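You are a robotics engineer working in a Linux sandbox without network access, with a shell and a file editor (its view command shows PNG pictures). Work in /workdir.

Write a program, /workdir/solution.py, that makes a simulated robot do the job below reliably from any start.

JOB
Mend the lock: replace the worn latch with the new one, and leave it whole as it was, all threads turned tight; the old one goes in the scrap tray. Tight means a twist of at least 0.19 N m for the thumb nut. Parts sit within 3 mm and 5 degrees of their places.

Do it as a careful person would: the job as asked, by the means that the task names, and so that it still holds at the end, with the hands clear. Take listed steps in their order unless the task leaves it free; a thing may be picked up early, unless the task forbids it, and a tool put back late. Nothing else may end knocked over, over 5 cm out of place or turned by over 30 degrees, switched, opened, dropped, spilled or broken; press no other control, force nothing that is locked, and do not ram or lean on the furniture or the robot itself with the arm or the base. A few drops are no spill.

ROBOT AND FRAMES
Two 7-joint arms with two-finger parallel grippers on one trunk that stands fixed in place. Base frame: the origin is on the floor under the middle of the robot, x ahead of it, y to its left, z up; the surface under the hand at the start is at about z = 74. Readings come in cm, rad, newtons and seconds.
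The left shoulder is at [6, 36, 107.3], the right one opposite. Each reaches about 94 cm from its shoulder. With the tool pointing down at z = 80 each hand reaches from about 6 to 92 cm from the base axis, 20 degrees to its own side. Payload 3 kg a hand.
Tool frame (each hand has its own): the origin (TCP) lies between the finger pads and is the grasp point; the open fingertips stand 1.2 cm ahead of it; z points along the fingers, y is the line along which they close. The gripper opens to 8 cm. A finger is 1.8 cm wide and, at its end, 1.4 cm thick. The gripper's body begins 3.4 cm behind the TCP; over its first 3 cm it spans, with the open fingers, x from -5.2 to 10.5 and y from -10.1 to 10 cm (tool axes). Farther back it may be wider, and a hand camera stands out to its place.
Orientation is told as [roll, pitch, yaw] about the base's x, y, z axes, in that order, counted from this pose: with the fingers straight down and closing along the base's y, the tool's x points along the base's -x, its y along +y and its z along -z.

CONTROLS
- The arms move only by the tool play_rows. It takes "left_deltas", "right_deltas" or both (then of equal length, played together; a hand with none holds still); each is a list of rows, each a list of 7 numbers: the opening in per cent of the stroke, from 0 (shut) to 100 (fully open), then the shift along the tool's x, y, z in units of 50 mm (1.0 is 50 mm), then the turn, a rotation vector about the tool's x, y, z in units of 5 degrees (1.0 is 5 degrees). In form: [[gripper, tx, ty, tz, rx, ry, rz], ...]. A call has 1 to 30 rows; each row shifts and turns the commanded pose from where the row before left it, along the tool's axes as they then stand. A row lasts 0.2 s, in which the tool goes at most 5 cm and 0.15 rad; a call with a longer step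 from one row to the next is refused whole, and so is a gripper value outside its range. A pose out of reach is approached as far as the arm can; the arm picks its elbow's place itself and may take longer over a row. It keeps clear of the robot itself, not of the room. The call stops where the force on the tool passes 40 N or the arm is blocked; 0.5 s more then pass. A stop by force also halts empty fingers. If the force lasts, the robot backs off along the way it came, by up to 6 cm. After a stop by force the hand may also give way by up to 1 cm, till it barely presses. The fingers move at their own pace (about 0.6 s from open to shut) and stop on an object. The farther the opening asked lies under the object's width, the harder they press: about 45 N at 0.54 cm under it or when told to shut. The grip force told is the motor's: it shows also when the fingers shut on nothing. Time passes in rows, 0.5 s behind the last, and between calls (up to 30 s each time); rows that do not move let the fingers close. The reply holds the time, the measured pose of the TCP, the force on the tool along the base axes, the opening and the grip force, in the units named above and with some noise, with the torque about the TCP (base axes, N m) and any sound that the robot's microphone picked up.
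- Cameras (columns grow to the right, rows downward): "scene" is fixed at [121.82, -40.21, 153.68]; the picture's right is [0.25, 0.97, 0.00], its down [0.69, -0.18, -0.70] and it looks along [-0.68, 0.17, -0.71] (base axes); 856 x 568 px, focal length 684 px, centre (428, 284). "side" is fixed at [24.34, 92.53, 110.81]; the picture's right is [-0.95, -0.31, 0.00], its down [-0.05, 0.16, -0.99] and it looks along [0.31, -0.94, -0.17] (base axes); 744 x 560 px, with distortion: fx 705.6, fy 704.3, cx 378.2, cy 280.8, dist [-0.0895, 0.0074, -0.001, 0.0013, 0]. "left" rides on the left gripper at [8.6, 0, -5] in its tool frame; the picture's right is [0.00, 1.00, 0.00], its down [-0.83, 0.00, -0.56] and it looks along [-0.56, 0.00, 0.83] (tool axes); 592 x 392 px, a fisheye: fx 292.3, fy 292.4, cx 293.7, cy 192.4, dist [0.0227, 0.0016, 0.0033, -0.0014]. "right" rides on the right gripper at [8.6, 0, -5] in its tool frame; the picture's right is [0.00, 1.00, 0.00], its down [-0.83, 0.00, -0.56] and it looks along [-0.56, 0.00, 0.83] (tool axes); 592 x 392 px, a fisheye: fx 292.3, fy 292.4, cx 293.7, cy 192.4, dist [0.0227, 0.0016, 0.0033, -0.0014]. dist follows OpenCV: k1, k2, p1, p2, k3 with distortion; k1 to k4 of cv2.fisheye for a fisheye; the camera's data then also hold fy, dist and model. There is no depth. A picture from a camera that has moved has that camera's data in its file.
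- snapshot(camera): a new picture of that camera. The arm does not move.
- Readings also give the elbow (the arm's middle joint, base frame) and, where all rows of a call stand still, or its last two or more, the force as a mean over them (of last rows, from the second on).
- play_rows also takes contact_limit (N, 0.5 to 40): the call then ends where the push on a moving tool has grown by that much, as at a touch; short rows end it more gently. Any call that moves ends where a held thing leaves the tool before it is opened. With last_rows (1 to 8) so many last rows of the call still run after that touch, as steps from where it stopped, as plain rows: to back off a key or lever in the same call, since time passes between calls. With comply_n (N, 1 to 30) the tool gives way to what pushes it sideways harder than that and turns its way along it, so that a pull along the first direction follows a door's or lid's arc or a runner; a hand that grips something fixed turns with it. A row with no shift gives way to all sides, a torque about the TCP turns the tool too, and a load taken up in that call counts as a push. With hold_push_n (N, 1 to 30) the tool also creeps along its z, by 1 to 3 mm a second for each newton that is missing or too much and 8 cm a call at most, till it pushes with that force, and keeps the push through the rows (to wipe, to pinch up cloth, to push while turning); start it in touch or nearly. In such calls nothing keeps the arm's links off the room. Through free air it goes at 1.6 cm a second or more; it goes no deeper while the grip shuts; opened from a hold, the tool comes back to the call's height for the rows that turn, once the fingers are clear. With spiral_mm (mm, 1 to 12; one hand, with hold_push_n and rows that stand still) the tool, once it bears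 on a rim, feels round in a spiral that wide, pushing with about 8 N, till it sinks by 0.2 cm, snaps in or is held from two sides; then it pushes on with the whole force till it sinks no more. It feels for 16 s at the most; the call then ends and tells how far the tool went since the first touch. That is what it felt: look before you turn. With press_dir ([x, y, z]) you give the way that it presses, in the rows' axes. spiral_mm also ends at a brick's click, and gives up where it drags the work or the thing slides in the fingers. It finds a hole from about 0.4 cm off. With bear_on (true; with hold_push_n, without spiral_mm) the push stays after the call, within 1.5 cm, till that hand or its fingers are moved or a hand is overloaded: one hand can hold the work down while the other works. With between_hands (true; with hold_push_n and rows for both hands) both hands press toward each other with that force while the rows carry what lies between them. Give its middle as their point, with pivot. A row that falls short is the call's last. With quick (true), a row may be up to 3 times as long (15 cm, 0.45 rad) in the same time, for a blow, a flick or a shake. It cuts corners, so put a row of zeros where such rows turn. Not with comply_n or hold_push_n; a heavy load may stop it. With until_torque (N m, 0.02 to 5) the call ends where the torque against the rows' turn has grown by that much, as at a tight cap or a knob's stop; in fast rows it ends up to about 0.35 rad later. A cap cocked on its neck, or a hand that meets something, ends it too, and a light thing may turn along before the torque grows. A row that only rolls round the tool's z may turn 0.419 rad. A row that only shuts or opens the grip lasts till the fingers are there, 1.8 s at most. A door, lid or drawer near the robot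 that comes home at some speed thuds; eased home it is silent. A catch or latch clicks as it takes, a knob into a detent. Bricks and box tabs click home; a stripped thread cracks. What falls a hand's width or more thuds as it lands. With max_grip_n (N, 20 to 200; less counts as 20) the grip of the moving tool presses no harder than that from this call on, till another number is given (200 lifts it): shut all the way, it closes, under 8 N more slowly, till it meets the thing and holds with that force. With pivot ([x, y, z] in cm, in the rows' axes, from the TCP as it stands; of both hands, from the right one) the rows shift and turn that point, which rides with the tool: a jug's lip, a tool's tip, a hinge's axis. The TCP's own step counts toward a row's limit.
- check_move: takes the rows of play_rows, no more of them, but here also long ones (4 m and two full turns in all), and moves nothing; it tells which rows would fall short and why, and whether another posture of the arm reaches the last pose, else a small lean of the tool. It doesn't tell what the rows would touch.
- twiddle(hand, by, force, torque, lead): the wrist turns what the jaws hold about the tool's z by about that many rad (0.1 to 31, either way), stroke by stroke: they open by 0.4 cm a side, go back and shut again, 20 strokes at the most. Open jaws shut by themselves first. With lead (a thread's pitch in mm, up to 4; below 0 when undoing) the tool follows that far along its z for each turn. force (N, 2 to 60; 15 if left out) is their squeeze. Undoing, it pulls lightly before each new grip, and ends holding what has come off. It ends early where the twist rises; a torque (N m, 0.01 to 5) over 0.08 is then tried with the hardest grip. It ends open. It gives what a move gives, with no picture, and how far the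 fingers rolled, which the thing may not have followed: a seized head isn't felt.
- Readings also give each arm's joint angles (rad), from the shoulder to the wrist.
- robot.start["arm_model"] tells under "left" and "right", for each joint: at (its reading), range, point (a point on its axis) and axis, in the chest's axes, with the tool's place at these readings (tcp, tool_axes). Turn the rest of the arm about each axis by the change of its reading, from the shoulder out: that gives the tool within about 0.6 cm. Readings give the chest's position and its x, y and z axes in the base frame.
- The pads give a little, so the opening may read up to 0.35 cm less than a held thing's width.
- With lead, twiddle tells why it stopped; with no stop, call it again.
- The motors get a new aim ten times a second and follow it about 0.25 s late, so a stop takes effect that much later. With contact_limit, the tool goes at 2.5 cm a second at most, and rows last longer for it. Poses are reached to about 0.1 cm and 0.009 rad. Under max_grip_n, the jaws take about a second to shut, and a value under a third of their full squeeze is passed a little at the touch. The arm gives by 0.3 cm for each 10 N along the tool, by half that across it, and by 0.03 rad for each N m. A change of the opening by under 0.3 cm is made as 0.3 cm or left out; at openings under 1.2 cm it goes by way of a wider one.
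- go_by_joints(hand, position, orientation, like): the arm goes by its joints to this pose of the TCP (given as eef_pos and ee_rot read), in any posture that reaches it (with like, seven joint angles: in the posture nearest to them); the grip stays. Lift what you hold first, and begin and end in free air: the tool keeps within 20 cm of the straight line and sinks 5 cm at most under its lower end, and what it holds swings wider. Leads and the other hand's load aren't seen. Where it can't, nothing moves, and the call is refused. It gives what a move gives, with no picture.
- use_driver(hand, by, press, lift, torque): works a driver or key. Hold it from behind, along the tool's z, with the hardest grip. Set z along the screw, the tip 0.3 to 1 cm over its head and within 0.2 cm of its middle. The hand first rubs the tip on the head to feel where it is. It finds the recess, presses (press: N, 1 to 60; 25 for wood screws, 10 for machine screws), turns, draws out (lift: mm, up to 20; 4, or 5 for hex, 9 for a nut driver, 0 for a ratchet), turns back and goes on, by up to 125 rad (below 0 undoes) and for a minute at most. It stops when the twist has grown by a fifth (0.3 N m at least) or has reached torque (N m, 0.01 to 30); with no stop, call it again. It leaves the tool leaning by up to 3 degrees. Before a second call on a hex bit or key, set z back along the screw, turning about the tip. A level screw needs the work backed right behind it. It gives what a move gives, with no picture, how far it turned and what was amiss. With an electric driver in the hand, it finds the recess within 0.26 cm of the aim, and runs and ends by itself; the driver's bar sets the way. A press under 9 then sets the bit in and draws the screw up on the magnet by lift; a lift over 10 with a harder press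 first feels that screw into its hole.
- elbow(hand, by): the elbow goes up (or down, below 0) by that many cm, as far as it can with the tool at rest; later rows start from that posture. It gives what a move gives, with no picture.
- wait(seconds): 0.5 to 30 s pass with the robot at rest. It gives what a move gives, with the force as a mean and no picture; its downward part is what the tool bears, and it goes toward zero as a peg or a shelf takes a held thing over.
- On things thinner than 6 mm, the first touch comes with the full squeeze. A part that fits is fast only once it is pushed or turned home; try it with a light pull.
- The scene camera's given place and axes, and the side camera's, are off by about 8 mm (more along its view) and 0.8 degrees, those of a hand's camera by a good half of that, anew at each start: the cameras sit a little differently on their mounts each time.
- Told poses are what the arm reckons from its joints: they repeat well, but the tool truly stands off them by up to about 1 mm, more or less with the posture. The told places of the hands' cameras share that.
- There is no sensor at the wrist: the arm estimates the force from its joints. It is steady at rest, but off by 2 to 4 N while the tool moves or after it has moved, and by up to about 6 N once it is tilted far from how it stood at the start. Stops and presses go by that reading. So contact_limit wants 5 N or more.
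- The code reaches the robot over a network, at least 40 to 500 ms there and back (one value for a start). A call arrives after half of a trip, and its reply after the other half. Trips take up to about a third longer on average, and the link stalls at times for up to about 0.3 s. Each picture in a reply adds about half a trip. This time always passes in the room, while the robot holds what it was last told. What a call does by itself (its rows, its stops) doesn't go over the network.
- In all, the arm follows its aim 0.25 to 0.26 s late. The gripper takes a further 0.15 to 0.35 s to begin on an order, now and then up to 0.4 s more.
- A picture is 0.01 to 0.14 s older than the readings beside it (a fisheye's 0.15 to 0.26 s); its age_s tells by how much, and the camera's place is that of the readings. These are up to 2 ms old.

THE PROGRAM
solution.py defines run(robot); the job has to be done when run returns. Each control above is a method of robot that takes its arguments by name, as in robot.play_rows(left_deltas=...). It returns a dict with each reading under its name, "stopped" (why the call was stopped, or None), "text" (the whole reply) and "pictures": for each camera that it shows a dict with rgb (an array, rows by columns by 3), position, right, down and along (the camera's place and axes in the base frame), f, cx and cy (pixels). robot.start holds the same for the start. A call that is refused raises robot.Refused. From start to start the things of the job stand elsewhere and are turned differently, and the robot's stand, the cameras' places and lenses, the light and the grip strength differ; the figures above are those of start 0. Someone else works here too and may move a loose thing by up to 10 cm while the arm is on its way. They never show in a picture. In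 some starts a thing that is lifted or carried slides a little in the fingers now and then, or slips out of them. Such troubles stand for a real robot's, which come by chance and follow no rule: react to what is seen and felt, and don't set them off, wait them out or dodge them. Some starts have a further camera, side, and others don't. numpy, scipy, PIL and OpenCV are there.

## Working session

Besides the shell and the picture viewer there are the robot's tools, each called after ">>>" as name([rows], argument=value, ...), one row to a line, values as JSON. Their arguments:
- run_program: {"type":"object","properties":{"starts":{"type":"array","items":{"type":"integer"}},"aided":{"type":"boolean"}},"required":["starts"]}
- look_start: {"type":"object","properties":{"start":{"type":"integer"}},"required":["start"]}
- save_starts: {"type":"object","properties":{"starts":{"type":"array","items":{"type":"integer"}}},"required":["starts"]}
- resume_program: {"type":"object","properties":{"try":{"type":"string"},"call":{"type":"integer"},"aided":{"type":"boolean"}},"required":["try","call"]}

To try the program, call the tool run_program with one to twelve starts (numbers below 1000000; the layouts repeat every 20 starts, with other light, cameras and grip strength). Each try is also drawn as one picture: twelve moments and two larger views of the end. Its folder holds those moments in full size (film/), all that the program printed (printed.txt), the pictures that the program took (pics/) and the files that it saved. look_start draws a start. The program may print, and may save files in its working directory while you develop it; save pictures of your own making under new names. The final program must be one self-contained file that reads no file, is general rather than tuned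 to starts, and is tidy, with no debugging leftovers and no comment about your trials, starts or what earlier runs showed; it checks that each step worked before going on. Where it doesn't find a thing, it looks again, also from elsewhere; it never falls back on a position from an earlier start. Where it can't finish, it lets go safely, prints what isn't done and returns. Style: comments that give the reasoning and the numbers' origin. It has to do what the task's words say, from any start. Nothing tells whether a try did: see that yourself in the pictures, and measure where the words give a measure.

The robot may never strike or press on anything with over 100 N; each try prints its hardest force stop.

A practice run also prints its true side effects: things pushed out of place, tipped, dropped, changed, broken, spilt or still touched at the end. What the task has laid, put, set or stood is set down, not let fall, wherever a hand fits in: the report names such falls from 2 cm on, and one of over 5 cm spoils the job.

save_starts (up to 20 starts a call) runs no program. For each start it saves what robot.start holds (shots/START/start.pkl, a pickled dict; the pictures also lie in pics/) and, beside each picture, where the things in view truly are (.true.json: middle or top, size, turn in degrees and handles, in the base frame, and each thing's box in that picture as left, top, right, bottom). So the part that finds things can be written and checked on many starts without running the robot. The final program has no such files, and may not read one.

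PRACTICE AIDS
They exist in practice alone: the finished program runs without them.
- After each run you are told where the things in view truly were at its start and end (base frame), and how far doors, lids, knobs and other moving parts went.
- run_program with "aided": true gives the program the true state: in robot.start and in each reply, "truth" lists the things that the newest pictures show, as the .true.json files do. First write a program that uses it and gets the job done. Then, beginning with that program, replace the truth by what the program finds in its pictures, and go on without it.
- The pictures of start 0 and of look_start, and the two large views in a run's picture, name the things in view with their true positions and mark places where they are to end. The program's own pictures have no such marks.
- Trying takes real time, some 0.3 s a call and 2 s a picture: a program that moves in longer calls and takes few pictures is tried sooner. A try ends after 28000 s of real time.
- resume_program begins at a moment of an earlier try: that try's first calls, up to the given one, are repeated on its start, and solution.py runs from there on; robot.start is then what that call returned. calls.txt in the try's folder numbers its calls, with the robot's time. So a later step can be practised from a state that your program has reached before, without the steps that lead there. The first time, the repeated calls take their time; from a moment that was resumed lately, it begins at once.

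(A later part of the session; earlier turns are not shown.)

```bash
cd /workdir && wc -l src/*.py && cat src/p0_doc.py src/p1_geometry.py
```

```text
   68 src/collect.py
   26 src/dbg.py
   14 src/p0_doc.py
  290 src/p1_geometry.py
  213 src/p2_vision.py
  204 src/p3_hand.py
  243 src/p4_bench.py
  399 src/p5_handling.py
  392 src/p6_job.py
 1849 total
"""Mends a rim lock: thumb nuts and cover off, worn latch into the scrap tray, new latch in,
cover and nuts on again.

Seeing.  Only the hand cameras are used. Each part has a model of prisms. A colour pattern
finds it roughly, and fitting the model's edges to the pictures gives its pose to about 1 mm.
The lock, which stands fixed, also serves to calibrate the cameras' mounts.

Moving.  The right hand does the fine work. The left helps where a part lies beyond its reach,
and parts pass between them by way of the table. Every approach to a part ends by touch.

Checking.  Each step begins by finding its part anew, wherever it lies, and ends only once its
result has been seen or felt. So a part that has been moved or has slipped out of the fingers
simply leads to another round of the same step.
"""
import copy
import itertools

import cv2
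import numpy as np
from numpy.linalg import inv, norm
from scipy.ndimage import distance_transform_edt, gaussian_filter1d, map_coordinates, maximum_filter1d
from scipy.spatial import ConvexHull
from scipy.spatial.transform import Rotation

# ---------------------------------------------------------------------------
# Poses: 4x4 matrices, in cm and rad
# ---------------------------------------------------------------------------

TABLE = 74.0                        # height of the table top, as told
DOWN = np.diag([-1.0, 1.0, -1.0])   # the tool's axes at roll = pitch = yaw = 0


def pose(position=(0, 0, 0), axes=np.eye(3)):
    T = np.eye(4)
    T[:3, :3], T[:3, 3] = axes, position
    return T


def screw(x=0, y=0, z=0, rx=0, ry=0, rz=0):
    """The pose made of a shift and a rotation vector."""
    return pose((x, y, z), Rotation.from_rotvec([rx, ry, rz]).as_matrix())


def put(T, points):
    return np.asarray(points, float) @ T[:3, :3].T + T[:3, 3]


def raised(T, height):
    return screw(z=height) @ T


def backed(tool, distance):
    return tool @ screw(z=-distance)


def about(point, T):
    """The motion T, made about a point instead of the origin."""
    return pose(point) @ T @ inv(pose(point))


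def tilt(T):
    return np.arccos(np.clip(T[2, 2], -1, 1))


def heading(T):
    """The yaw of a thing's y axis, which stays level when a latch rolls over."""
    return np.arctan2(-T[0, 1], T[1, 1])


def wrap(angle):
    return (angle + np.pi) % (2 * np.pi) - np.pi


def gap(A, B):
    """Distance and angle between two poses."""
    D = inv(A) @ B
    return norm(D[:3, 3]), Rotation.from_matrix(D[:3, :3]).magnitude()


def tool_pose(position, yaw, lean=(0, 0)):
    """Fingers down, turned by yaw, then tipped by a level rotation vector."""
    turn = Rotation.from_rotvec([*lean, 0]) * Rotation.from_rotvec([0, 0, yaw])
    return pose(position, turn.as_matrix() @ DOWN)


def attitude(T):
    """Yaw and lean of a tool pose: the inverse of tool_pose."""
    turn = Rotation.from_matrix(T[:3, :3] @ DOWN)
    yaw = wrap(2 * np.arctan2(*turn.as_quat()[2:]))
    return yaw, (turn * Rotation.from_rotvec([0, 0, -yaw])).as_rotvec()[:2]


def ramp(x, zero, one):
    return np.clip((x - zero) / (one - zero), 0, 1)


# ---------------------------------------------------------------------------
# Shapes
# ---------------------------------------------------------------------------

def rect(x0, x1, y0, y1):
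    return np.array([[x0, y0], [x1, y0], [x1, y1], [x0, y1]], float)


def box(half_x, half_y):
    return rect(-half_x, half_x, -half_y, half_y)


def oval(centre, a, b=None, corners=24):
    t = np.arange(corners) * 2 * np.pi / corners
    return np.c_[a * np.cos(t), (b or a) * np.sin(t)] + centre


def grid(*ticks):
    return np.array(list(itertools.product(*ticks)), float)


def along(outline, spacing, least=1):
    """Evenly spread points on a closed outline, and the side that each lies on."""
    points, sides = [], []
    for i, (a, b) in enumerate(zip(outline, np.roll(outline, -1, 0))):
        count = max(least, int(norm(b - a) / spacing))
        points += [a + (b - a) * (k + 0.5) / count for k in range(count)]
        sides += [i] * count
    return np.array(points), np.array(sides)


class Prism:
    """A convex, counter-clockwise outline drawn up from z0 to z1.

    `edges` names those that show in pictures: t the top rim, b the bottom rim, and, only
    where they bound the silhouette, T the top rim and V the uprights. With z0 = z1 it
    is a mark on a surface and hides nothing.
    """

    def __init__(self, outline, z0, z1, edges="tbV"):
        self.outline, self.z0, self.z1 = np.asarray(outline, float), z0, z1
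        a, up = self.outline, np.array([0.0, 0.0, 1.0])
        run = np.roll(a, -1, 0) - a
        run = np.c_[run / norm(run, axis=1)[:, None], np.zeros(len(a))]
        out = np.cross(run, up)
        self.normals = np.vstack([out, up, -up])
        self.offsets = np.r_[(out[:, :2] * a).sum(1), z1, -z0]
        self.corners = np.array([[*xy, z] for xy in a for z in (z0, z1)])
        # One row a sample: place, direction, the normals of the two faces that meet
        # there, and whether it counts only as silhouette.
        rows = []
        for p, i in zip(*along(a, 0.3, least=6 if len(a) < 8 else 1)):   # short ends count too
            if "t" in edges.lower():
                rows.append([*p, z1, *run[i], *up, *(out[i] if z1 > z0 else up), "T" in edges])
            if "b" in edges:
                rows.append([*p, z0, *run[i], *-up, *out[i], False])
        if "V" in edges:
            for i, z in itertools.product(range(len(a)), np.arange(z0 + 0.15, z1 - 0.05, 0.3)):
                rows.append([*a[i], z, *up, *out[i], *out[i - 1], True])
        self.samples = np.array(rows, float).reshape(-1, 13)

    def grown(self, margin):
        """A copy that hides a little more all round."""
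        larger = copy.copy(self)
        larger.offsets = self.offsets + margin
        return larger

    def hides(self, eye, points):
        """Which sight lines from the eye to the points pass through the body."""
        if self.z1 == self.z0:
            return np.zeros(len(points), bool)
        rays = points - eye
        slope = rays @ self.normals.T
        with np.errstate(divide="ignore", invalid="ignore"):
            cut = (self.offsets - self.normals @ eye) / slope
        enter = np.where(slope < 0, cut, 0).max(1)
        leave = np.where(slope > 0, cut, 1).min(1)
        return (leave - enter) * norm(rays, axis=1) > 0.03


class Shape:
    """A rigid thing: its prisms, and a pattern by which a picture is searched for it.

    The pattern lists (colour, height, points): places that should have that colour. Its
    first entry lies inside the thing, and so holds however the thing is turned.
    `tumbles` are turns from which a fit finds any way in which it can come to lie.
    """

    def __init__(self, prisms, pattern=(), tumbles=()):
        self.prisms, self.pattern = prisms, pattern
        self.samples = np.vstack([p.samples for p in prisms])
        self.corners = np.vstack([p.corners for p in prisms])
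        self.centre = (self.corners.min(0) + self.corners.max(0)) / 2
        self.tumbles = [about(self.centre, turn) for turn in (screw(), *tumbles)]

    def underside(self, T):
        return put(T, self.corners)[:, 2].min()

    def resting(self, T, level):
        return raised(T, level - self.underside(T))

    def edges_seen_from(self, eye):
        S = self.samples
        first, second = (((eye - S[:, :3]) * S[:, k:k + 3]).sum(1) > 0 for k in (6, 9))
        S = S[np.where(S[:, 12] > 0, first != second, first | second)]
        for prism in self.prisms:
            S = S[~prism.hides(eye, S[:, :3])]
        return S[:, :3], S[:, 3:6]


# The sizes below are the parts' own, measured in close pictures. The lock's frame lies
# on the table under the middle of its case, with y toward the latch's head.
CASE = box(5.17, 7.47)
CASE_TOP, COVER_TOP = 4.0, 4.3
STUDS = ((-0.4, 3.37), (-3.8, -6.02))
STUD_TOP = 5.5
BOSS, KEYHOLE = (-0.09, -2.24), (-3.3, 0.37)
LATCH_SEAT = screw(2.2, 3.2, 2.2)
NUT_HEIGHT, NUT_RIM, PITCH = 1.8, 1.24, 0.1   # NUT_RIM: the height of its rim's middle


def cover_fittings(z):
    """The keyhole plate and the knob's boss on a cover whose top lies at z."""
    return [Prism(oval(KEYHOLE, 1.52, 1.03), z, z, "t"),
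            Prism(oval(BOSS, 1.81), z, z + 0.1, "t"),
            Prism(oval(BOSS, 1.3), z, z + 1.7, ""),
            Prism(oval(BOSS, 1.48), z + 1.35, z + 1.55, "T"),
            Prism(oval(BOSS, 0.86), z + 1.7, z + 1.7, "t")]


def nut_prisms(centre, z):
    """A thumb nut that stands at z: hub, knurled rim, top face, and both ends of its hole."""
    top = z + NUT_HEIGHT
    return [Prism(oval(centre, 0.83), z, z + 0.72, "bV"),
            Prism(oval(centre, 1.26), z + 0.72, top - 0.05, "TbV"),
            Prism(oval(centre, 1.22), top - 0.05, top, "t"),
            Prism(oval(centre, 0.31, corners=10), top, top, "t"),
            Prism(oval(centre, 0.29, corners=10), z, z, "b")]


def latch_shape(colour, on_head):
    """A latch lies along y, its bevelled head toward +y; head and stem share a flat underside."""
    around = [grid((-1.6, 1.6), (-5, -3, -1)), grid((-2.4, 2.4), (2, 4))]
    return Shape(
        [Prism([[-0.98, 1.53], [0.98, 1.53], [0.98, 4.11], [-0.6, 5.5], [-0.98, 5.5]], 0, 1.62),
         Prism(rect(-0.49, 0.49, -5.5, 1.53), 0, 1.11)],
        [(colour, 0.7, np.vstack([grid([0], np.arange(-5, 1)), *on_head])),
         ("not " + colour, 0.7, np.vstack(around)),
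         ("not " + colour, 0.7, grid((-0.5, 0.5), (-6.7, 6.7)))],
        [screw(rz=flip) @ screw(rx=pitch) @ screw(ry=roll * np.pi / 2)
         for flip in (0, np.pi) for pitch in (0, 0.25, -0.25) for roll in range(4)][1:])


BLOCK = Prism(box(7.0, 10.5), 0, 1.7, "TbV")
PLAIN_COVER = np.array([[3, -5], [3.5, 0], [3.5, 5], [1.5, -6], [0, 6.5], [-3.8, 5.5], [-3.8, -2.7]])
STUD_PRISMS = [Prism(oval(stud, 0.3, corners=8), CASE_TOP, STUD_TOP, "") for stud in STUDS]
CLOSED_LOCK = Shape([BLOCK, Prism(CASE, 1.7, COVER_TOP, "TbV"), *cover_fittings(COVER_TOP), *STUD_PRISMS])
WHOLE_LOCK = Shape(
    [*CLOSED_LOCK.prisms, *nut_prisms(STUDS[0], COVER_TOP), *nut_prisms(STUDS[1], COVER_TOP)],
    [("yellow", 1.7, along(box(6.3, 9.5), 4)[0]),
     ("pale", COVER_TOP, PLAIN_COVER),
     ("yellow", 5.0, np.array([*STUDS, BOSS, KEYHOLE])),
     ("table", 0, along(box(9.5, 14), 6)[0])])
OPEN_LOCK = Shape([BLOCK, Prism(CASE, 1.7, CASE_TOP, "TbV"), *STUD_PRISMS])
COVER = Shape(
    [Prism(CASE, 0, 0.3, "Tb"), *cover_fittings(0.3),
     *(Prism(oval(stud, 0.35, corners=10), 0.3, 0.3, "t") for stud in STUDS)],
    [("pale", 0.3, np.vstack([PLAIN_COVER, along(box(4.6, 6.9), 4)[0]])),
     ("yellow", 0.3, grid((-1, 0, 1), (-0.7, 0.7)) + KEYHOLE),
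     ("yellow", 1.0, oval(BOSS, 1.25, corners=6))],
    [screw(rx=x, ry=y) for x, y in oval((0, 0), 0.22, corners=6)])
NUT = Shape(
    nut_prisms((0, 0), 0),
    [("brass", 1.0, oval((0, 0), 0.8, corners=8)),
     ("not brass", 1.0, oval((0, 0), 2.3, corners=12))],
    [screw(rx=np.pi), *(screw(rx=x, ry=y) for x, y in oval((0, 0), 1.35, corners=10))])
NEW_LATCH = latch_shape("brass", [grid((-0.6, 0.6), (2, 3, 4))])
WORN_LATCH = latch_shape("rust", [grid([0], (3.8, 4.4))])   # crud hides most of its head
REST_TOP = 1.15
REST = Shape(
    [Prism(rect(-5.95, 5.95, 4.8, 6), 0, REST_TOP), Prism(rect(-5.95, 5.95, -6, -4.8), 0, REST_TOP),
     Prism(box(0.35, 4.8), 0, 0.7, "Tb")],
    [("yellow", 0.7, grid((-5.3, -3, 0, 3, 5.3), (-5.4, 5.4))),
     ("yellow", 0.4, grid([0], (-3, 0, 3))),
     ("table", 0, np.vstack([grid((-4, 4), (-2.5, 0, 2.5, -8, 8)), grid((-7.5, 7.5), (-5.4, 5.4))]))])
TRAY_INSIDE, TRAY_FLOOR, TRAY_TOP = (4.5, 7.0), 0.4, 3.0
TRAY = Shape(
    [Prism(box(4.75, 7.36), 0, 0.4, "b"), Prism(box(4.87, 7.36), 2.7, TRAY_TOP, "T")],
    [("red", 2.5, np.vstack([along(box(4.2, 6.7), 2.5)[0], grid((-2, 2), (-3, 3))])),
     ("not red", 2.5, along(box(6.3, 8.8), 2.5)[0])])


def walls(inner, outer, top):
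    (a, b), (A, B) = inner, outer
    return [Prism(rect(*sides), 0, top)
            for sides in ((-A, -a, -B, B), (a, A, -B, B), (-A, A, -B, -b), (-A, A, b, B))]


# Fingers have to reach into the tray and the lock, so these are also known from within.
TRAY_SOLIDS = [Prism(box(*TRAY_INSIDE), 0, TRAY_FLOOR), *walls(TRAY_INSIDE, (4.87, 7.36), TRAY_TOP)]
LOCK_SOLIDS = [
    BLOCK, Prism(CASE, 0, LATCH_SEAT[2, 3]), *walls((4.85, 7.1), CASE[2], CASE_TOP), *STUD_PRISMS,
    *(Prism(oval(stud, 0.55, corners=12), 0, CASE_TOP) for stud in STUDS),   # the studs' pillars
    *(Prism(rect(x, x + 0.34, -0.15, 0.6), 0, 3.4) for x in (1.28, 2.78)),   # the latch's guides
    Prism(rect(1.7, 3.4, -2.7, -2.35), 0, 3.4),                              # its spring plate
    Prism(oval(BOSS, 1.05, corners=12), 0, 4.4),                             # the knob's follower
    Prism(rect(-3.8, -1.35, 4, 7.4), 0, 3.8),                                # the deadbolt
    Prism(rect(-4.2, -1.8, -2.3, 4), 0, 3.3)]                                # its lever
```

```bash
cd /workdir && cat src/p2_vision.py
```

```text
# ---------------------------------------------------------------------------
# Seeing with the hand cameras
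# ---------------------------------------------------------------------------

# A hand camera's nominal pose in its tool's frame, from the robot's description.
NOMINAL_MOUNT = pose((8.6, 0, -5), np.array([[0, -0.8266, -0.5628], [1, 0, 0], [0, -0.5628, 0.8266]]))

UNSEEN = 0.6   # a colour out of sight: a half hidden thing is still tried, a blank is not


class Camera:
    """What is learnt about one hand's camera: its true mount and its colour of the table."""

    def __init__(self):
        self.mount = NOMINAL_MOUNT
        self.table_colour = None
        self.calibrated = False


class View:
    """One picture, with the tool's pose and the jaws' opening when it was taken."""

    def __init__(self, camera, picture, tool, width):
        self.camera, self.picture, self.tool = camera, picture, tool
        rgb = np.asarray(picture["rgb"], np.float32)
        # The square root evens out the contrast of edges between dark and bright parts.
        self.image = cv2.GaussianBlur(np.sqrt(rgb / 255), (0, 0), 0.7)
        self.colours = self._classify(cv2.GaussianBlur(rgb, (0, 0), 0.8))
        # What the hand itself hides: pads, fingers and body, each a little too large.
        hand = [Prism(box(3.6, 10.5), -12, -3.2, "")]
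        for side in (-1, 1):
            pad = sorted(side * (width / 2 + np.array([-0.15, 1.8])))
            finger = sorted(side * (width / 2 + np.array([0, 3.5])))
            hand += [Prism(rect(-1.2, 1.2, *pad), -1.1, 1.4, ""),
                     Prism(rect(-1.6, 1.6, *finger), -5, -0.6, "")]
        self.screens = [(np.eye(4), hand)]   # pose in the tool's frame, and prisms

    def _classify(self, rgb):
        """Soft colour classes. Log ratios to the table's colour cancel cast and shade."""
        logs = np.log(rgb + 6)
        if self.camera.table_colour is None:
            # A camera's first picture is an overview, whose upper half is mostly table.
            h, w = logs.shape[:2]
            self.camera.table_colour = np.median(logs[:h // 2, w // 6:-w // 6], (0, 1))
        r, g, b = np.moveaxis(logs - self.camera.table_colour, 2, 0)
        warmth = r - b   # about 0.35 for paper and black lacquer, over 1 for wood and brass
        redness = r + b - 2 * g   # about -0.7 for brass, -0.25 for wood, 0 for rust, 0.6 for the tray
        glare = ramp(rgb[..., 1], 238, 250)   # brass that mirrors a lamp turns white
        red = ramp(redness, 0.25, 0.5) * ramp(warmth, 0.45, 0.8)
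        yellow = np.maximum(ramp(warmth, 0.45, 0.8), glare) * (1 - red)
        table = ramp(warmth, 0.3, 0.1) * ramp(g, -1.1, -0.8) * (1 - glare)
        # Brass fades toward white well before the glare is full.
        brass = np.maximum(ramp(redness, -0.3, -0.45), ramp(rgb[..., 0], 235, 250))
        colours = {"table": table, "yellow": yellow, "red": red,
                   "bright": ramp(rgb[..., 1], 185, 205) * ramp(g, 0.15, 0.3),
                   "brass": yellow * brass,
                   "rust": yellow * ramp(redness, -0.2, -0.1) * (1 - brass),
                   "pale": np.clip(1 - table - yellow - red, 0, 1)}
        return {**colours, **{"not " + name: 1 - share for name, share in colours.items()}}

    @property
    def eye(self):
        return self.tool @ self.camera.mount

    def project(self, points):
        """Pixels of points given in the camera's frame (OpenCV's fisheye model)."""
        p = self.picture
        radius = np.hypot(points[:, 0], points[:, 1]) + 1e-12
        angle = np.arctan2(radius, points[:, 2])
        scale = angle * np.polyval([*p["dist"][::-1], 1], angle ** 2) / radius
        return points[:, :2] * scale[:, None] * (p["f"], p["fy"]) + (p["cx"], p["cy"])

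    def shows(self, points):
        """Which points of the camera's frame lie in the picture and clear of the hand."""
        size = np.array(self.image.shape[1::-1])
        off = self.project(points) - size / 2
        # The lens's circle cuts off the picture's corners.
        seen = (abs(off) < size / 2 - 5).all(1) & (norm(off, axis=1) < 0.53 * size[0])
        for place, prisms in self.screens:
            eye = inv(place) @ self.camera.mount
            for prism in prisms:
                seen[seen] = ~prism.hides(eye[:3, 3], put(eye, points[seen]))
        return seen

    def colour_at(self, colour, points, unseen=UNSEEN):
        points = put(inv(self.eye), points)
        values = map_coordinates(self.colours[colour], self.project(points).T[::-1], order=1)
        return np.where(self.shows(points), values, unseen).astype(np.float32)

    def plan(self, colour, xs, ys, z, unseen=UNSEEN):
        """A colour class as a map from above, for things at the height z."""
        x, y = np.meshgrid(xs, ys, indexing="ij")
        return self.colour_at(colour, np.c_[x.ravel(), y.ravel(), np.full(x.size, z)], unseen).reshape(x.shape)

    def resemblance(self, shape, T):
        """How far the shape's inside has its colour at a pose, from 0 to 1. Whatever is bright
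        may be brass, since a dark exposure dims the glare to what a shiny table also has."""
        colour, z, points = shape.pattern[0]
        points = put(T, np.c_[points, np.full(len(points), z)])
        glare = self.colour_at("bright", points) if colour == "brass" else 0
        return np.maximum(self.colour_at(colour, points), glare).mean()

    def edge_offsets(self, pixels, normals, reach):
        """How far along each normal the likeliest edge lies, in pixels, and its strength."""
        steps = np.arange(-reach - 2, reach + 2.01, 0.5)
        line = pixels[:, None] + normals[:, None] * steps[:, None]
        aside = normals[:, None, ::-1] * (-1.5, 1.5)   # three parallel lines tame the grain
        profile = sum(np.stack([map_coordinates(self.image[..., c], (q[..., 1], q[..., 0]),
                                                order=1, mode="nearest") for c in range(3)], -1)
                      for q in (line - aside, line, line + aside)) / 3
        slope = 2 * norm(gaussian_filter1d(profile, 1.2, axis=1, order=1), axis=2)
        mid, near = slope[:, 1:-1], steps[1:-1]
        peak = (mid >= slope[:, :-2]) & (mid > slope[:, 2:]) & (abs(near) <= reach)
        merit = np.sqrt(mid) * peak * np.exp(-0.5 * (near / (0.7 * reach)) ** 2)
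        k = merit.argmax(1) + 1
        a, b, c = (slope[np.arange(len(k)), k + j] for j in (-1, 0, 1))
        offsets = steps[k] + 0.5 * np.clip(0.5 * (a - c) / (a - 2 * b + c - 1e-9), -1, 1)
        return offsets, b * peak.any(1)


def spot(views, shape, level, centre, radius, most):
    """Rough upright poses at which the shape's pattern fits on a level, the best first."""
    cell = max(0.25, radius / 130)
    n = int(radius / cell)
    rim = int(max(norm(p, axis=1).max() for _, _, p in shape.pattern) / cell) + 1
    ticks = cell * np.arange(-n - rim, n + rim + 1)
    xs, ys = centre[0] + ticks, centre[1] + ticks
    maps = [np.mean([view.plan(colour, xs, ys, level + z) for view in views], 0)
            for colour, z, _ in shape.pattern]
    best, best_yaw = np.zeros((2, 2 * n + 1, 2 * n + 1), np.float32)
    for yaw in np.radians(np.arange(0, 1 if shape is NUT else 360, 6)):
        turn = screw(rz=yaw)[:2, :2]
        score = 1
        for plan, (_, _, points) in zip(maps, shape.pattern):
            cells = np.rint(points @ turn.T / cell).astype(int) + rim
            score = score * sum(plan[i:i + 2 * n + 1, j:j + 2 * n + 1] for i, j in cells) / len(cells)
        best_yaw[score > best] = yaw
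        best = np.maximum(best, score)
    found = []
    while len(found) < most and best.max() > 0.3:
        i, j = np.unravel_index(best.argmax(), best.shape)
        found.append((best[i, j], screw(xs[i + rim], ys[j + rim], level, rz=best_yaw[i, j])))
        cv2.circle(best, (int(j), int(i)), int(0.6 * rim), 0, -1)
    return found


# How far a guess may be off along x, y, z and about these axes.
PINNED = (0.1, 0.1, 0.04, 0.003, 0.003, 0.008)
ON_A_LEVEL = (1, 1, 0.04, 0.003, 0.003, 0.2)
ANYHOW = (1, 1, 1, 0.2, 0.2, 0.2)
# How far edges are sought in each round of a fit, in pixels.
NEAR, WIDE = (8, 5, 3, 2, 2), (16, 12, 8, 5, 3, 2, 2)


def fit(views, shape, guess, spread, reaches, frame=None, calibrate=False):
    """The pose at which the shape's edges lie on those of the pictures, and its support:
    the share of the visible edge samples that have a clear edge within a pixel.

    The spread refers to `frame`, or else to the base's axes at the shape's centre.
    With `calibrate` the camera's mount is solved for as well, and each view may be off
    by a fraction of a millimetre, as told poses are.
    """
    if frame is None:
        frame = pose(put(guess, shape.centre))
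    in_frame = inv(frame) @ guess
    sigma = np.array(spread, float)
    if calibrate:
        sigma = np.r_[sigma, [0.6] * 3, [0.012] * 3, [0.03] * 3 * len(views)]
    x = np.zeros(len(sigma))

    def to_cameras(x):
        eyes = [view.eye for view in views]
        if calibrate:
            eyes = [pose(shift) @ eye @ screw(*x[6:12])
                    for eye, shift in zip(eyes, x[12:].reshape(-1, 3))]
        return [inv(eye) @ frame @ screw(*x[:6]) @ in_frame for eye in eyes]

    def residuals(x):
        return np.concatenate([((view.project(put(T, points)) - edge) * normals).sum(1)
                               for view, T, (points, edge, normals) in zip(views, to_cameras(x), matches)])

    for reach in reaches:
        matches, strengths = [], []
        for view, T in zip(views, to_cameras(x)):
            points, runs = shape.edges_seen_from(inv(T)[:3, 3])
            seen = view.shows(put(T, points))
            points, runs = points[seen], runs[seen]
            pixels = view.project(put(T, points))
            run = view.project(put(T, points + 0.01 * runs)) - pixels
            normals = run[:, ::-1] * (1, -1) / (norm(run, axis=1)[:, None] + 1e-12)
            offsets, strength = view.edge_offsets(pixels, normals, reach)
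            matches.append((points, pixels + normals * offsets[:, None], normals))
            strengths.append(strength)
        trust = ramp(np.concatenate(strengths), 0.008, 0.038)   # the grain alone gives 0.008
        if len(trust) < 12:
            return guess, 0.0
        r0 = residuals(x)
        J = np.stack([residuals(x + step) - r0 for step in 1e-4 * np.eye(len(x))], 1) / 1e-4
        dx = np.zeros(len(x))
        for round_ in range(8):   # reweighted least squares, ever harder on stray matches
            r = r0 + J @ dx
            w = trust / 4 / (1 + (r / max(0.5, reach / 4)) ** 2) ** (1 if round_ < 3 else 2)
            dx -= np.linalg.solve(J.T @ (J * w[:, None]) + np.diag(sigma ** -2),
                                  J.T @ (w * r) + (x + dx) / sigma ** 2)
        x = x + dx
    support = np.mean((abs(residuals(x)) < 1) & (trust > 0.2))
    fit.last = (views, matches, to_cameras(x), (abs(residuals(x)) < 1) & (trust > 0.2), x)  #DBG
    if calibrate:
        camera = views[0].camera
        camera.mount = camera.mount @ screw(*x[6:12])
    return frame @ screw(*x[:6]) @ in_frame, support
```

```bash
cd /workdir && cat src/p3_hand.py src/p4_bench.py
```

```text
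# ---------------------------------------------------------------------------
# Moving a hand
# ---------------------------------------------------------------------------

class Trouble(Exception):
    """An attempt went wrong; the step may be tried again."""


class Stuck(Exception):
    """The job cannot go on."""


STROKE = 8.0             # the jaws' full opening
FINGERTIP = 1.26         # from the TCP to the finger ends
TOUCH = 6                # N: clear of the 2 to 4 N by which the force reading wanders
WRIST = (-3.55, 1.9)     # the last joint's range, less a margin
ARM_SPAN = 71.3          # shoulder to wrist: 71.9 cm by the arm model, less a margin
ARM_FOLD = 22.5          # the same with the elbow fully bent: 21.3 cm, and a margin
WRIST_OFFSET = (8.8, 20.7)   # the wrist lies this far inward of the tool's axis and behind the TCP
FAR_LEAN = 0.5           # the tool may lean this much for a place that it can't reach upright
ROOMY, SNUG = 1.5, 0.7   # how much wider than a thing the jaws open round it
# Points on the underside of the gripper's body and camera, which form a cross by the description.
BODY = np.vstack([grid(np.linspace(-3.3, 3.3, 4), np.linspace(-10.1, 10.1, 11), [-3.4]),
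                  grid(np.linspace(-5.2, 11.5, 9), np.linspace(-3, 3, 4), [-3.4])])
# Points on a finger's end and on its thicker root, from the pad outward.
FINGER = np.vstack([grid(np.linspace(-0.9, 0.9, 7), np.linspace(0, 1.4, 5), [FINGERTIP]),
                    grid((-0.9, 0.9), [2.4], [-1.5])])


def fingers(opening):
    finger = FINGER + (0, opening / 2, 0)
    return np.vstack([finger, finger * (1, -1, 1)])


class Hand:
    """One arm and its gripper. `latest` is the newest reply, shared by both hands."""

    def __init__(self, robot, side, latest):
        self.robot, self.side, self.latest = robot, side, latest
        self.camera = Camera()
        self.sign = 1 if side == "right" else -1
        self.shoulder = np.add(latest["chest position"], latest["arm_model"][side]["point"][0])
        self.parking = tool_pose((40, -50 * self.sign, 106), 0)
        self.stations = [tool_pose((x, -18 * self.sign, 106), 0) for x in (40, 64)]
        self.opening = STROKE
        self.holds = None

    @property
    def pose(self):
        turn = Rotation.from_euler("xyz", self.latest[self.side + "_ee_rot"])
        return pose(self.latest[self.side + "_eef_pos"], turn.as_matrix() @ DOWN)

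    @property
    def width(self):
        return self.latest[self.side + "_grip_width"]

    # -- what the arm can reach --

    def bearing(self, position):
        return np.arctan2(position[1] - self.shoulder[1], position[0] - self.shoulder[0])

    def wrist(self, T):
        """The last joint's angle at a pose: the tool's yaw counted from the arm's plane."""
        middle = np.mean(WRIST)
        return middle + wrap(self.sign * (self.bearing(T[:3, 3]) - attitude(T)[0]) - middle)

    def at_wrist(self, position, angle):
        """The upright tool pose at which the last joint has this angle."""
        return tool_pose(position, self.bearing(position) - self.sign * angle)

    def arm(self, T):
        """How far out the wrist is from the shoulder at a pose, and how far in a straight line."""
        axis, b = T[:3, 2], self.bearing(T[:3, 3])
        outward = np.array([np.cos(b), np.sin(b), 0])
        outward -= axis * (outward @ axis)
        to_wrist = T[:3, 3] - WRIST_OFFSET[0] * outward / norm(outward) - WRIST_OFFSET[1] * axis - self.shoulder
        return norm(to_wrist[:2]), norm(to_wrist)

    def strain(self, T):
        """0 for an easy pose, 1 or 2 near a limit, infinite beyond one."""
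        angle, (out, span) = self.wrist(T), self.arm(T)
        if span > ARM_SPAN or out < ARM_FOLD or not WRIST[0] < angle < WRIST[1] or norm(attitude(T)[1]) > 0.8:
            return np.inf
        # Pointing far inward or sideways swings the elbow round and the forearm toward the table.
        outward, sideways, _ = put(screw(rz=-self.bearing(T[:3, 3])), T[:3, 2])
        awkward = 6 * (max(0, -outward - 0.42) + max(0, abs(sideways) - 0.45))
        return awkward + max(ramp(min(angle - WRIST[0], WRIST[1] - angle), 0.6, 0),
                             2 * ramp(min(ARM_SPAN - span, out - ARM_FOLD), 4, 0))

    def leaned(self, T, most):
        """The pose tipped outward, as little as brings it within reach, with the fingers no lower."""
        b = self.bearing(T[:3, 3])
        for angle in np.arange(0, most + 1e-6, 0.03):
            tipped = about(T[:3, 3], screw(rx=angle * np.sin(b), ry=-angle * np.cos(b))) @ T
            if self.arm(tipped)[1] <= ARM_SPAN - 1:
                break
        tips = fingers(1 + SNUG)   # as on a latch's stem
        return raised(tipped, put(T, tips)[:, 2].min() - put(tipped, tips)[:, 2].min())

    def within_reach(self, T, margin=0):
        """The pose, shifted toward the shoulder or away from it until the arm can take it."""
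        b = self.bearing(T[:3, 3])
        while self.arm(T)[1] > ARM_SPAN - margin:
            T = screw(-0.5 * np.cos(b), -0.5 * np.sin(b)) @ T
        while self.arm(T)[0] < ARM_FOLD + margin:
            T = screw(0.5 * np.cos(b), 0.5 * np.sin(b)) @ T
        return T

    # -- motion --

    def path(self, start, end, step):
        """Poses from start to end. Yaw is unwound, so that the wrist stays in its range."""
        a, b = (np.r_[T[:3, 3], self.bearing(T[:3, 3]) - self.sign * self.wrist(T), attitude(T)[1]]
                for T in (start, end))
        count = int(max(norm((b - a)[:3]) / step, norm((b - a)[3:]) / 0.14)) + 1
        return [tool_pose(c[:3], c[3], c[4:]) for c in np.linspace(a, b, count + 1)]

    def row(self, shift=(0, 0, 0), turn=(0, 0, 0)):
        """A row in play_rows' units, from a shift in cm and a turn in rad."""
        return [100 * self.opening / STROKE, *(float(x) / 5 for x in shift),
                *(float(x) / 5 for x in np.degrees(turn))]

    def rows_through(self, targets, step):
        rows = []
        for start, end in zip([self.pose, *targets], targets):
            path = self.path(start, end, step)
            steps = [inv(A) @ B for A, B in zip(path, path[1:])]
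            rows += [self.row(D[:3, 3], Rotation.from_matrix(D[:3, :3]).as_rotvec()) for D in steps]
        return rows

    def rows_rolling(self, angle, per_row, shift=(0, 0, 0)):
        """Rows that roll about the tool's z while it shifts along its present axes."""
        count = int(np.ceil(abs(angle) / per_row))
        return [self.row(put(screw(rz=-angle * k / count), shift) / count, (0, 0, angle / count))
                for k in range(count)]

    def call(self, control, **arguments):
        try:
            self.latest.update(control(**arguments))
        except self.robot.Refused as refusal:
            raise Trouble(f"the robot refused a move ({refusal})") from refusal

    def play(self, rows, **options):
        """Plays rows; tells why they were stopped, or None."""
        for first in range(0, len(rows), 30):
            self.call(self.robot.play_rows, **{self.side + "_deltas": rows[first:first + 30]}, **options)
            dbg_play(self, rows[first:first + 30], options)  #DBG
            if self.holds and self.width < 0.3:
                thing, self.holds = self.holds, None
                thing.pose = self.pose @ thing.grip
                raise Trouble(f"the {thing.name} slipped out of the fingers")
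            if self.latest["stopped"]:
                return self.latest["stopped"]
        return None

    def move(self, *targets, step=4.5, pause=0):
        """Goes through free air."""
        stopped = self.play(self.rows_through(targets, step) + [self.row()] * pause)
        if stopped or gap(self.pose, targets[-1])[0] > 1:
            raise Trouble(f"the {self.side} hand did not get where it was sent ({stopped})")

    def settle(self, target):
        """A move ends up to 1 mm off; repeating what is missing about halves that."""
        for _ in range(3):
            self.move(target, step=2)
            shift, turn = gap(self.pose, target)
            if shift < 0.07 and turn < 0.007:
                break

    def feel(self, target, limit=TOUCH):
        """Creeps to the target until a touch; tells how far short of it the tool stays.

        At 1 cm/s the stop's delay of 0.25 s adds less than 10 N. A stop counts only
        when a second try gets no farther, since the force reading is noisy.
        """
        short = np.inf
        for _ in range(5):
            stopped = self.play(self.rows_through([target], 0.2), contact_limit=limit)
            before, short = short, gap(self.pose, target)[0]
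            if not stopped or short < 0.1 or before - short < 0.1:
                break
        return short

    def lift(self, height):
        """Lifts gently; tells whether the load came free."""
        return not self.play(self.rows_through([raised(self.pose, height)], 0.4), contact_limit=20)

    def raise_elbow(self):
        """A tool that was tipped far can leave the elbow hanging under the shoulder."""
        if self.latest[self.side + "_elbow"][2] < self.shoulder[2]:
            self.call(self.robot.elbow, hand=self.side, by=25)

    def jaws(self, opening):
        self.opening = opening
        self.play([self.row()])

    def look(self, *targets, step=4.5):
        """A picture, after a pause: a fisheye's is up to 0.26 s older than the readings."""
        self.move(*(targets or [self.pose]), step=step, pause=2)
        reply = self.robot.snapshot(camera=self.side)
        dbg_look(self, reply)  #DBG
        return View(self.camera, reply["pictures"][self.side], self.pose, self.width)


# ---------------------------------------------------------------------------
# The bench: what lies where, and where a hand has room
# ---------------------------------------------------------------------------

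class Thing:
    """Something on the bench. `levels` are the heights over the table at which it can lie flat."""

    def __init__(self, name, shape, levels=(0,), grasps=(), width=None, solids=None):
        self.name, self.shape, self.levels = name, shape, TABLE + np.array(levels)
        self.grasps, self.width = grasps, width   # tool poses in the thing's frame, the best first
        self.solids = solids or [prism for prism in shape.prisms if prism.z1 > prism.z0]
        self.pose = None                          # where it was last seen or put
        self.grip = None                          # its pose in the tool's frame while held

    @property
    def centre(self):
        return put(self.pose, self.shape.centre)

    @property
    def stance(self):
        """Its pose on a level at the origin, when it is laid down on the side that is lowest."""
        return screw()

    @property
    def squared(self):
        """Its pose once the jaws have closed on it."""
        return self.pose

    def girth(self, grasp):
        return self.width

    def flattened(self, T):
        """The pose with the same middle and heading that lies flat on the nearest level."""
        level, middle = min(self.levels, key=lambda level: abs(level - T[2, 3])), self.shape.centre
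        return screw(*put(T, middle)[:2], level, rz=heading(T)) @ screw(*-middle[:2])

    def lies_flat(self, level):
        return tilt(self.pose) < 0.1 and abs(self.pose[2, 3] - TABLE - level) < 0.25


# A nut is taken by its rim, the cover by its boss. The fingertips stay 2 mm over the level
# that a thing lies on.
GRASP_HEIGHT = 1.45
NUT_WIDTH, BOSS_WIDTH = 2.5, 2.88
NUT_GRASPS = [tool_pose((0, 0, GRASP_HEIGHT), yaw) for yaw in np.arange(12) * np.pi / 6]
COVER_GRASPS = [tool_pose((*BOSS, 1.9), yaw) for yaw in (0, 0.6, -0.6, 1.6, -1.6, 2.4, -2.4, np.pi)]


def rolled(angle, height=0.55):
    """A roll of a latch about its length, by default about the middle of its stem."""
    return about((0, 0, height), screw(ry=angle))


class Latch(Thing):
    """A latch can lie on any of four sides. In its seat, the fingers fit only at y = -1.4,
    between the guides and a stud. One that has fallen is taken wherever there is room."""

    def __init__(self, name, shape):
        quarters, across = np.arange(4) * np.pi / 2, (np.pi / 2, -np.pi / 2)
        on_stem = sorted(np.linspace(-4.4, 0.6, 26), key=lambda y: abs(y + 1.4))
        grasps = [rolled(angle, axis) @ tool_pose((0, y, z), yaw) for angle in quarters
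                  for axis, y, z in [*((0.55, y, GRASP_HEIGHT) for y in on_stem), (0.81, 2.6, 1.9)]
                  for yaw in across]
        super().__init__(name, shape, (0, TRAY_FLOOR, LATCH_SEAT[2, 3]), grasps)
        self.stances = [rolled(angle) for angle in quarters]

    @property
    def stance(self):
        return min(self.stances, key=lambda stance: tilt(self.pose @ inv(stance)))

    @property
    def squared(self):
        T = self.pose @ inv(self.stance)
        return T @ rolled(np.arctan2(T[2, 0], T[2, 2])) @ self.stance

    def girth(self, grasp):
        head, stem = self.shape.prisms
        return np.ptp((head if grasp[1, 3] > 1.5 else stem).corners @ grasp[:3, 1])


class Relief:
    """The table and some convex bodies on it, each with the height of its highest corner."""

    def __init__(self, bodies):
        bodies = [grid((-200, 200), (-200, 200), [TABLE]), *bodies]
        sides = [ConvexHull(corners[:, :2]).equations for corners in bodies]
        self.sides, self.firsts = np.vstack(sides), np.cumsum([0, *map(len, sides[:-1])])
        self.tops = np.array([corners[:, 2].max() for corners in bodies])

    def outside(self, points):
        """How far each point lies outside the outline of each body."""
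        return np.maximum.reduceat(points[:, :2] @ self.sides[:, :2].T + self.sides[:, 2], self.firsts, 1)

    def heights(self, points, margin):
        return np.where(self.outside(points) < margin, self.tops, TABLE).max(1)

    def depth(self, points, margin):
        """How far the worst of the points lies under the bodies, widened by the margin."""
        return (self.heights(points, margin) - points[:, 2]).max()

    def clearance(self, points):
        """The level distance from the points to what stands over 2 mm higher than they."""
        return np.where(self.tops > points[:, 2:] + 0.2, self.outside(points), np.inf).min()

    def vacant(self, margin):
        """A map of where nothing lies within the margin."""
        return np.array([self.heights(grid([x], YS), margin) for x in XS]) == TABLE


CELL = 0.5
XS, YS = np.arange(0, 120, CELL), np.arange(-80, 80, CELL)   # of the maps of the bench


def cells(points):
    index = np.rint((points[:, :2] - (XS[0], YS[0])) / CELL).astype(int)
    return tuple(np.clip(index, 0, (len(XS) - 1, len(YS) - 1)).T)


def disc(radius):
    return cv2.getStructuringElement(cv2.MORPH_ELLIPSE, (2 * round(radius / CELL) + 1,) * 2)


class Bench:
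    def __init__(self):
        self.lock = Thing("lock", WHOLE_LOCK, solids=LOCK_SOLIDS)
        self.rest = Thing("cover rest", REST)
        self.tray = Thing("scrap tray", TRAY, solids=TRAY_SOLIDS)
        self.cover = Thing("cover", COVER, (0, REST_TOP, CASE_TOP), COVER_GRASPS, BOSS_WIDTH)
        self.nuts = [Thing("thumb nut", NUT, (0, COVER_TOP), NUT_GRASPS, NUT_WIDTH) for _ in STUDS]
        self.worn, self.new = Latch("worn latch", WORN_LATCH), Latch("new latch", NEW_LATCH)
        self.things = [self.lock, self.rest, self.tray, self.cover, *self.nuts, self.worn, self.new]
        self.bare = np.zeros((len(XS), len(YS)), bool)
        self.tall = np.zeros(self.bare.shape)

    def chart(self, views):
        """Maps the bare table. Whatever else is there and has no name, such as a standing
        leaflet, counts as tall and as 1.5 cm wider than it looks."""
        table = np.max([view.plan("table", XS, YS, TABLE, unseen=-1) for view in views], 0)
        self.bare = table > 0.7
        other = (table >= 0) & ~self.bare & self.relief().vacant(1.7)
        other = cv2.morphologyEx(other.astype(np.uint8), cv2.MORPH_OPEN, disc(2))   # drops shadows
        self.tall = CELL * distance_transform_edt(cv2.dilate(other, disc(1.5)))

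    def intrusion(self, points):
        """How far the worst of the points reaches into something tall, of up to 28 cm."""
        return (self.tall[cells(points)] * (points[:, 2] < TABLE + 28)).max()

    def relief(self, without=None):
        return Relief(put(thing.pose, solid.corners) for thing in self.things
                      if thing.pose is not None and thing is not without for solid in thing.solids)

    def free_places(self, thing, near, most=24):
        """Points of bare table with room for the thing and the fingers, the nearest first."""
        unnamed = cv2.morphologyEx((~self.bare).astype(np.uint8), cv2.MORPH_OPEN, disc(0.5))
        room = CELL * distance_transform_edt((unnamed == 0) & self.relief(thing).vacant(CELL / 2))
        points = grid(np.arange(38, 80, 3), np.arange(-55, 40, 3))
        room = room[cells(points)]
        points = points[room > min(norm(thing.shape.corners[:, :2], axis=1).max() + 4, room.max() - 1)]
        return points[np.argsort(norm(points - near[:2], axis=1))[:most]]

    def is_clear(self, view, thing, T):
        """Whether the table is still bare where the thing is to lie; the map learns it if not."""
        ground = put(T, np.vstack([thing.shape.samples[:, :3], thing.shape.centre])) * (1, 1, 0) + (0, 0, TABLE)
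        taken = view.colour_at("table", ground, unseen=1) < 0.3
        if taken.mean() > 0.1:
            self.bare &= view.plan("table", XS, YS, TABLE, unseen=1) > 0.3
        return taken.mean() <= 0.1

    # -- telling things in pictures --

    def is_lookalike(self, thing, T):
        """A nut is easily mistaken for its twin or for the cover's boss."""
        if thing.shape is not NUT:
            return False
        known = [nut.centre for nut in self.nuts if nut is not thing and nut.pose is not None]
        known.append(put(self.cover.pose, (*BOSS, 1.2)))
        return min(norm(put(T, NUT.centre) - point) for point in known) < 1.8

    def match(self, thing, views, guesses, spread, reaches=WIDE):
        """The best fit from any of the guesses, and its merit: edges and colour both count."""
        best, best_merit = None, 0
        for guess in guesses:
            T, support = fit(views, thing.shape, guess, spread, reaches)
            colour = np.mean([view.resemblance(thing.shape, T) for view in views])
            merit = support * ramp(colour, 0.2, 0.7)
            if merit > best_merit and thing.shape.underside(T) > TABLE - 0.4 and not self.is_lookalike(thing, T):
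                best, best_merit = T, merit
        return best, best_merit

    def recognise(self, thing, view):
        """Whether one picture shows the thing where it should be; if so, its pose is refined."""
        T, merit = self.match(thing, [view], [thing.pose], ON_A_LEVEL)
        dbg('   recognise', thing.name, dp(T), merit)  #DBG
        # A tumbled thing's tilt is less sure, and a picture from a new side shows that.
        if merit < (0.45 if tilt(thing.pose) < 0.05 else 0.25) or gap(T, thing.pose)[0] > 1.5:
            return False
        thing.pose = T
        return True

    def examine(self, thing, views, expected):
        """The thing's pose by close pictures from two sides, wherever and however it has
        fallen, or None. A right fit has a merit of about 0.85, a wrong one up to 0.6."""
        shape = thing.shape

        def best(*matches):
            return max(matches, key=lambda match: match[1])

        def flat_near(T):
            flat = thing.flattened(T)
            return best(*(self.match(thing, views, [flat], ON_A_LEVEL, reaches) for reaches in (NEAR, WIDE)))

        def tumbled_near(poses):
            return self.match(thing, views, [T @ turn for T in poses for turn in shape.tumbles], ANYHOW)

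        T, merit = best(flat_near(expected), tumbled_near([expected]))
        dbg('   expected', thing.name, dp(T), merit)  #DBG
        if merit < 0.75:
            spots = [s for level in (np.arange(0, 5, 1.1) if thing.grasps else [0])
                     for s in spot(views, shape, TABLE + level, expected[:2, 3], 13, 3)]
            spots = [S for _, S in sorted(spots, key=lambda s: -s[0]) if not self.is_lookalike(thing, S)]
            T, merit = best((T, merit), tumbled_near(spots[:7]))
            if merit > 0.3:
                T, merit = best((T, merit), tumbled_near([T]), flat_near(T))
            dbg('   searched', thing.name, dp(T), merit)  #DBG
        if merit < 0.5:
            return None
        # Lying flat on a known level is the likelier story, if it fits about as well.
        flat, flat_merit = flat_near(T)
        dbg('   flat', dp(flat), flat_merit)  #DBG
        return flat if flat_merit > merit - 0.07 and gap(flat, T)[1] < 0.2 else T

    def search(self, thing, views, centre=(60, 0), radius=45):
        """Places at which pictures from afar may show the thing, the likeliest first."""
        found = []
        for view in views:
            for score, S in spot([view], thing.shape, TABLE, centre, radius, 6):
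                # A pattern hardly tells head from tail.
                T, merit = self.match(thing, [view], [S, S @ screw(rz=np.pi)], ON_A_LEVEL, NEAR)
                if merit > 0:
                    found.append((score * merit, T))
        return sorted(found, key=lambda pair: -pair[0])
```

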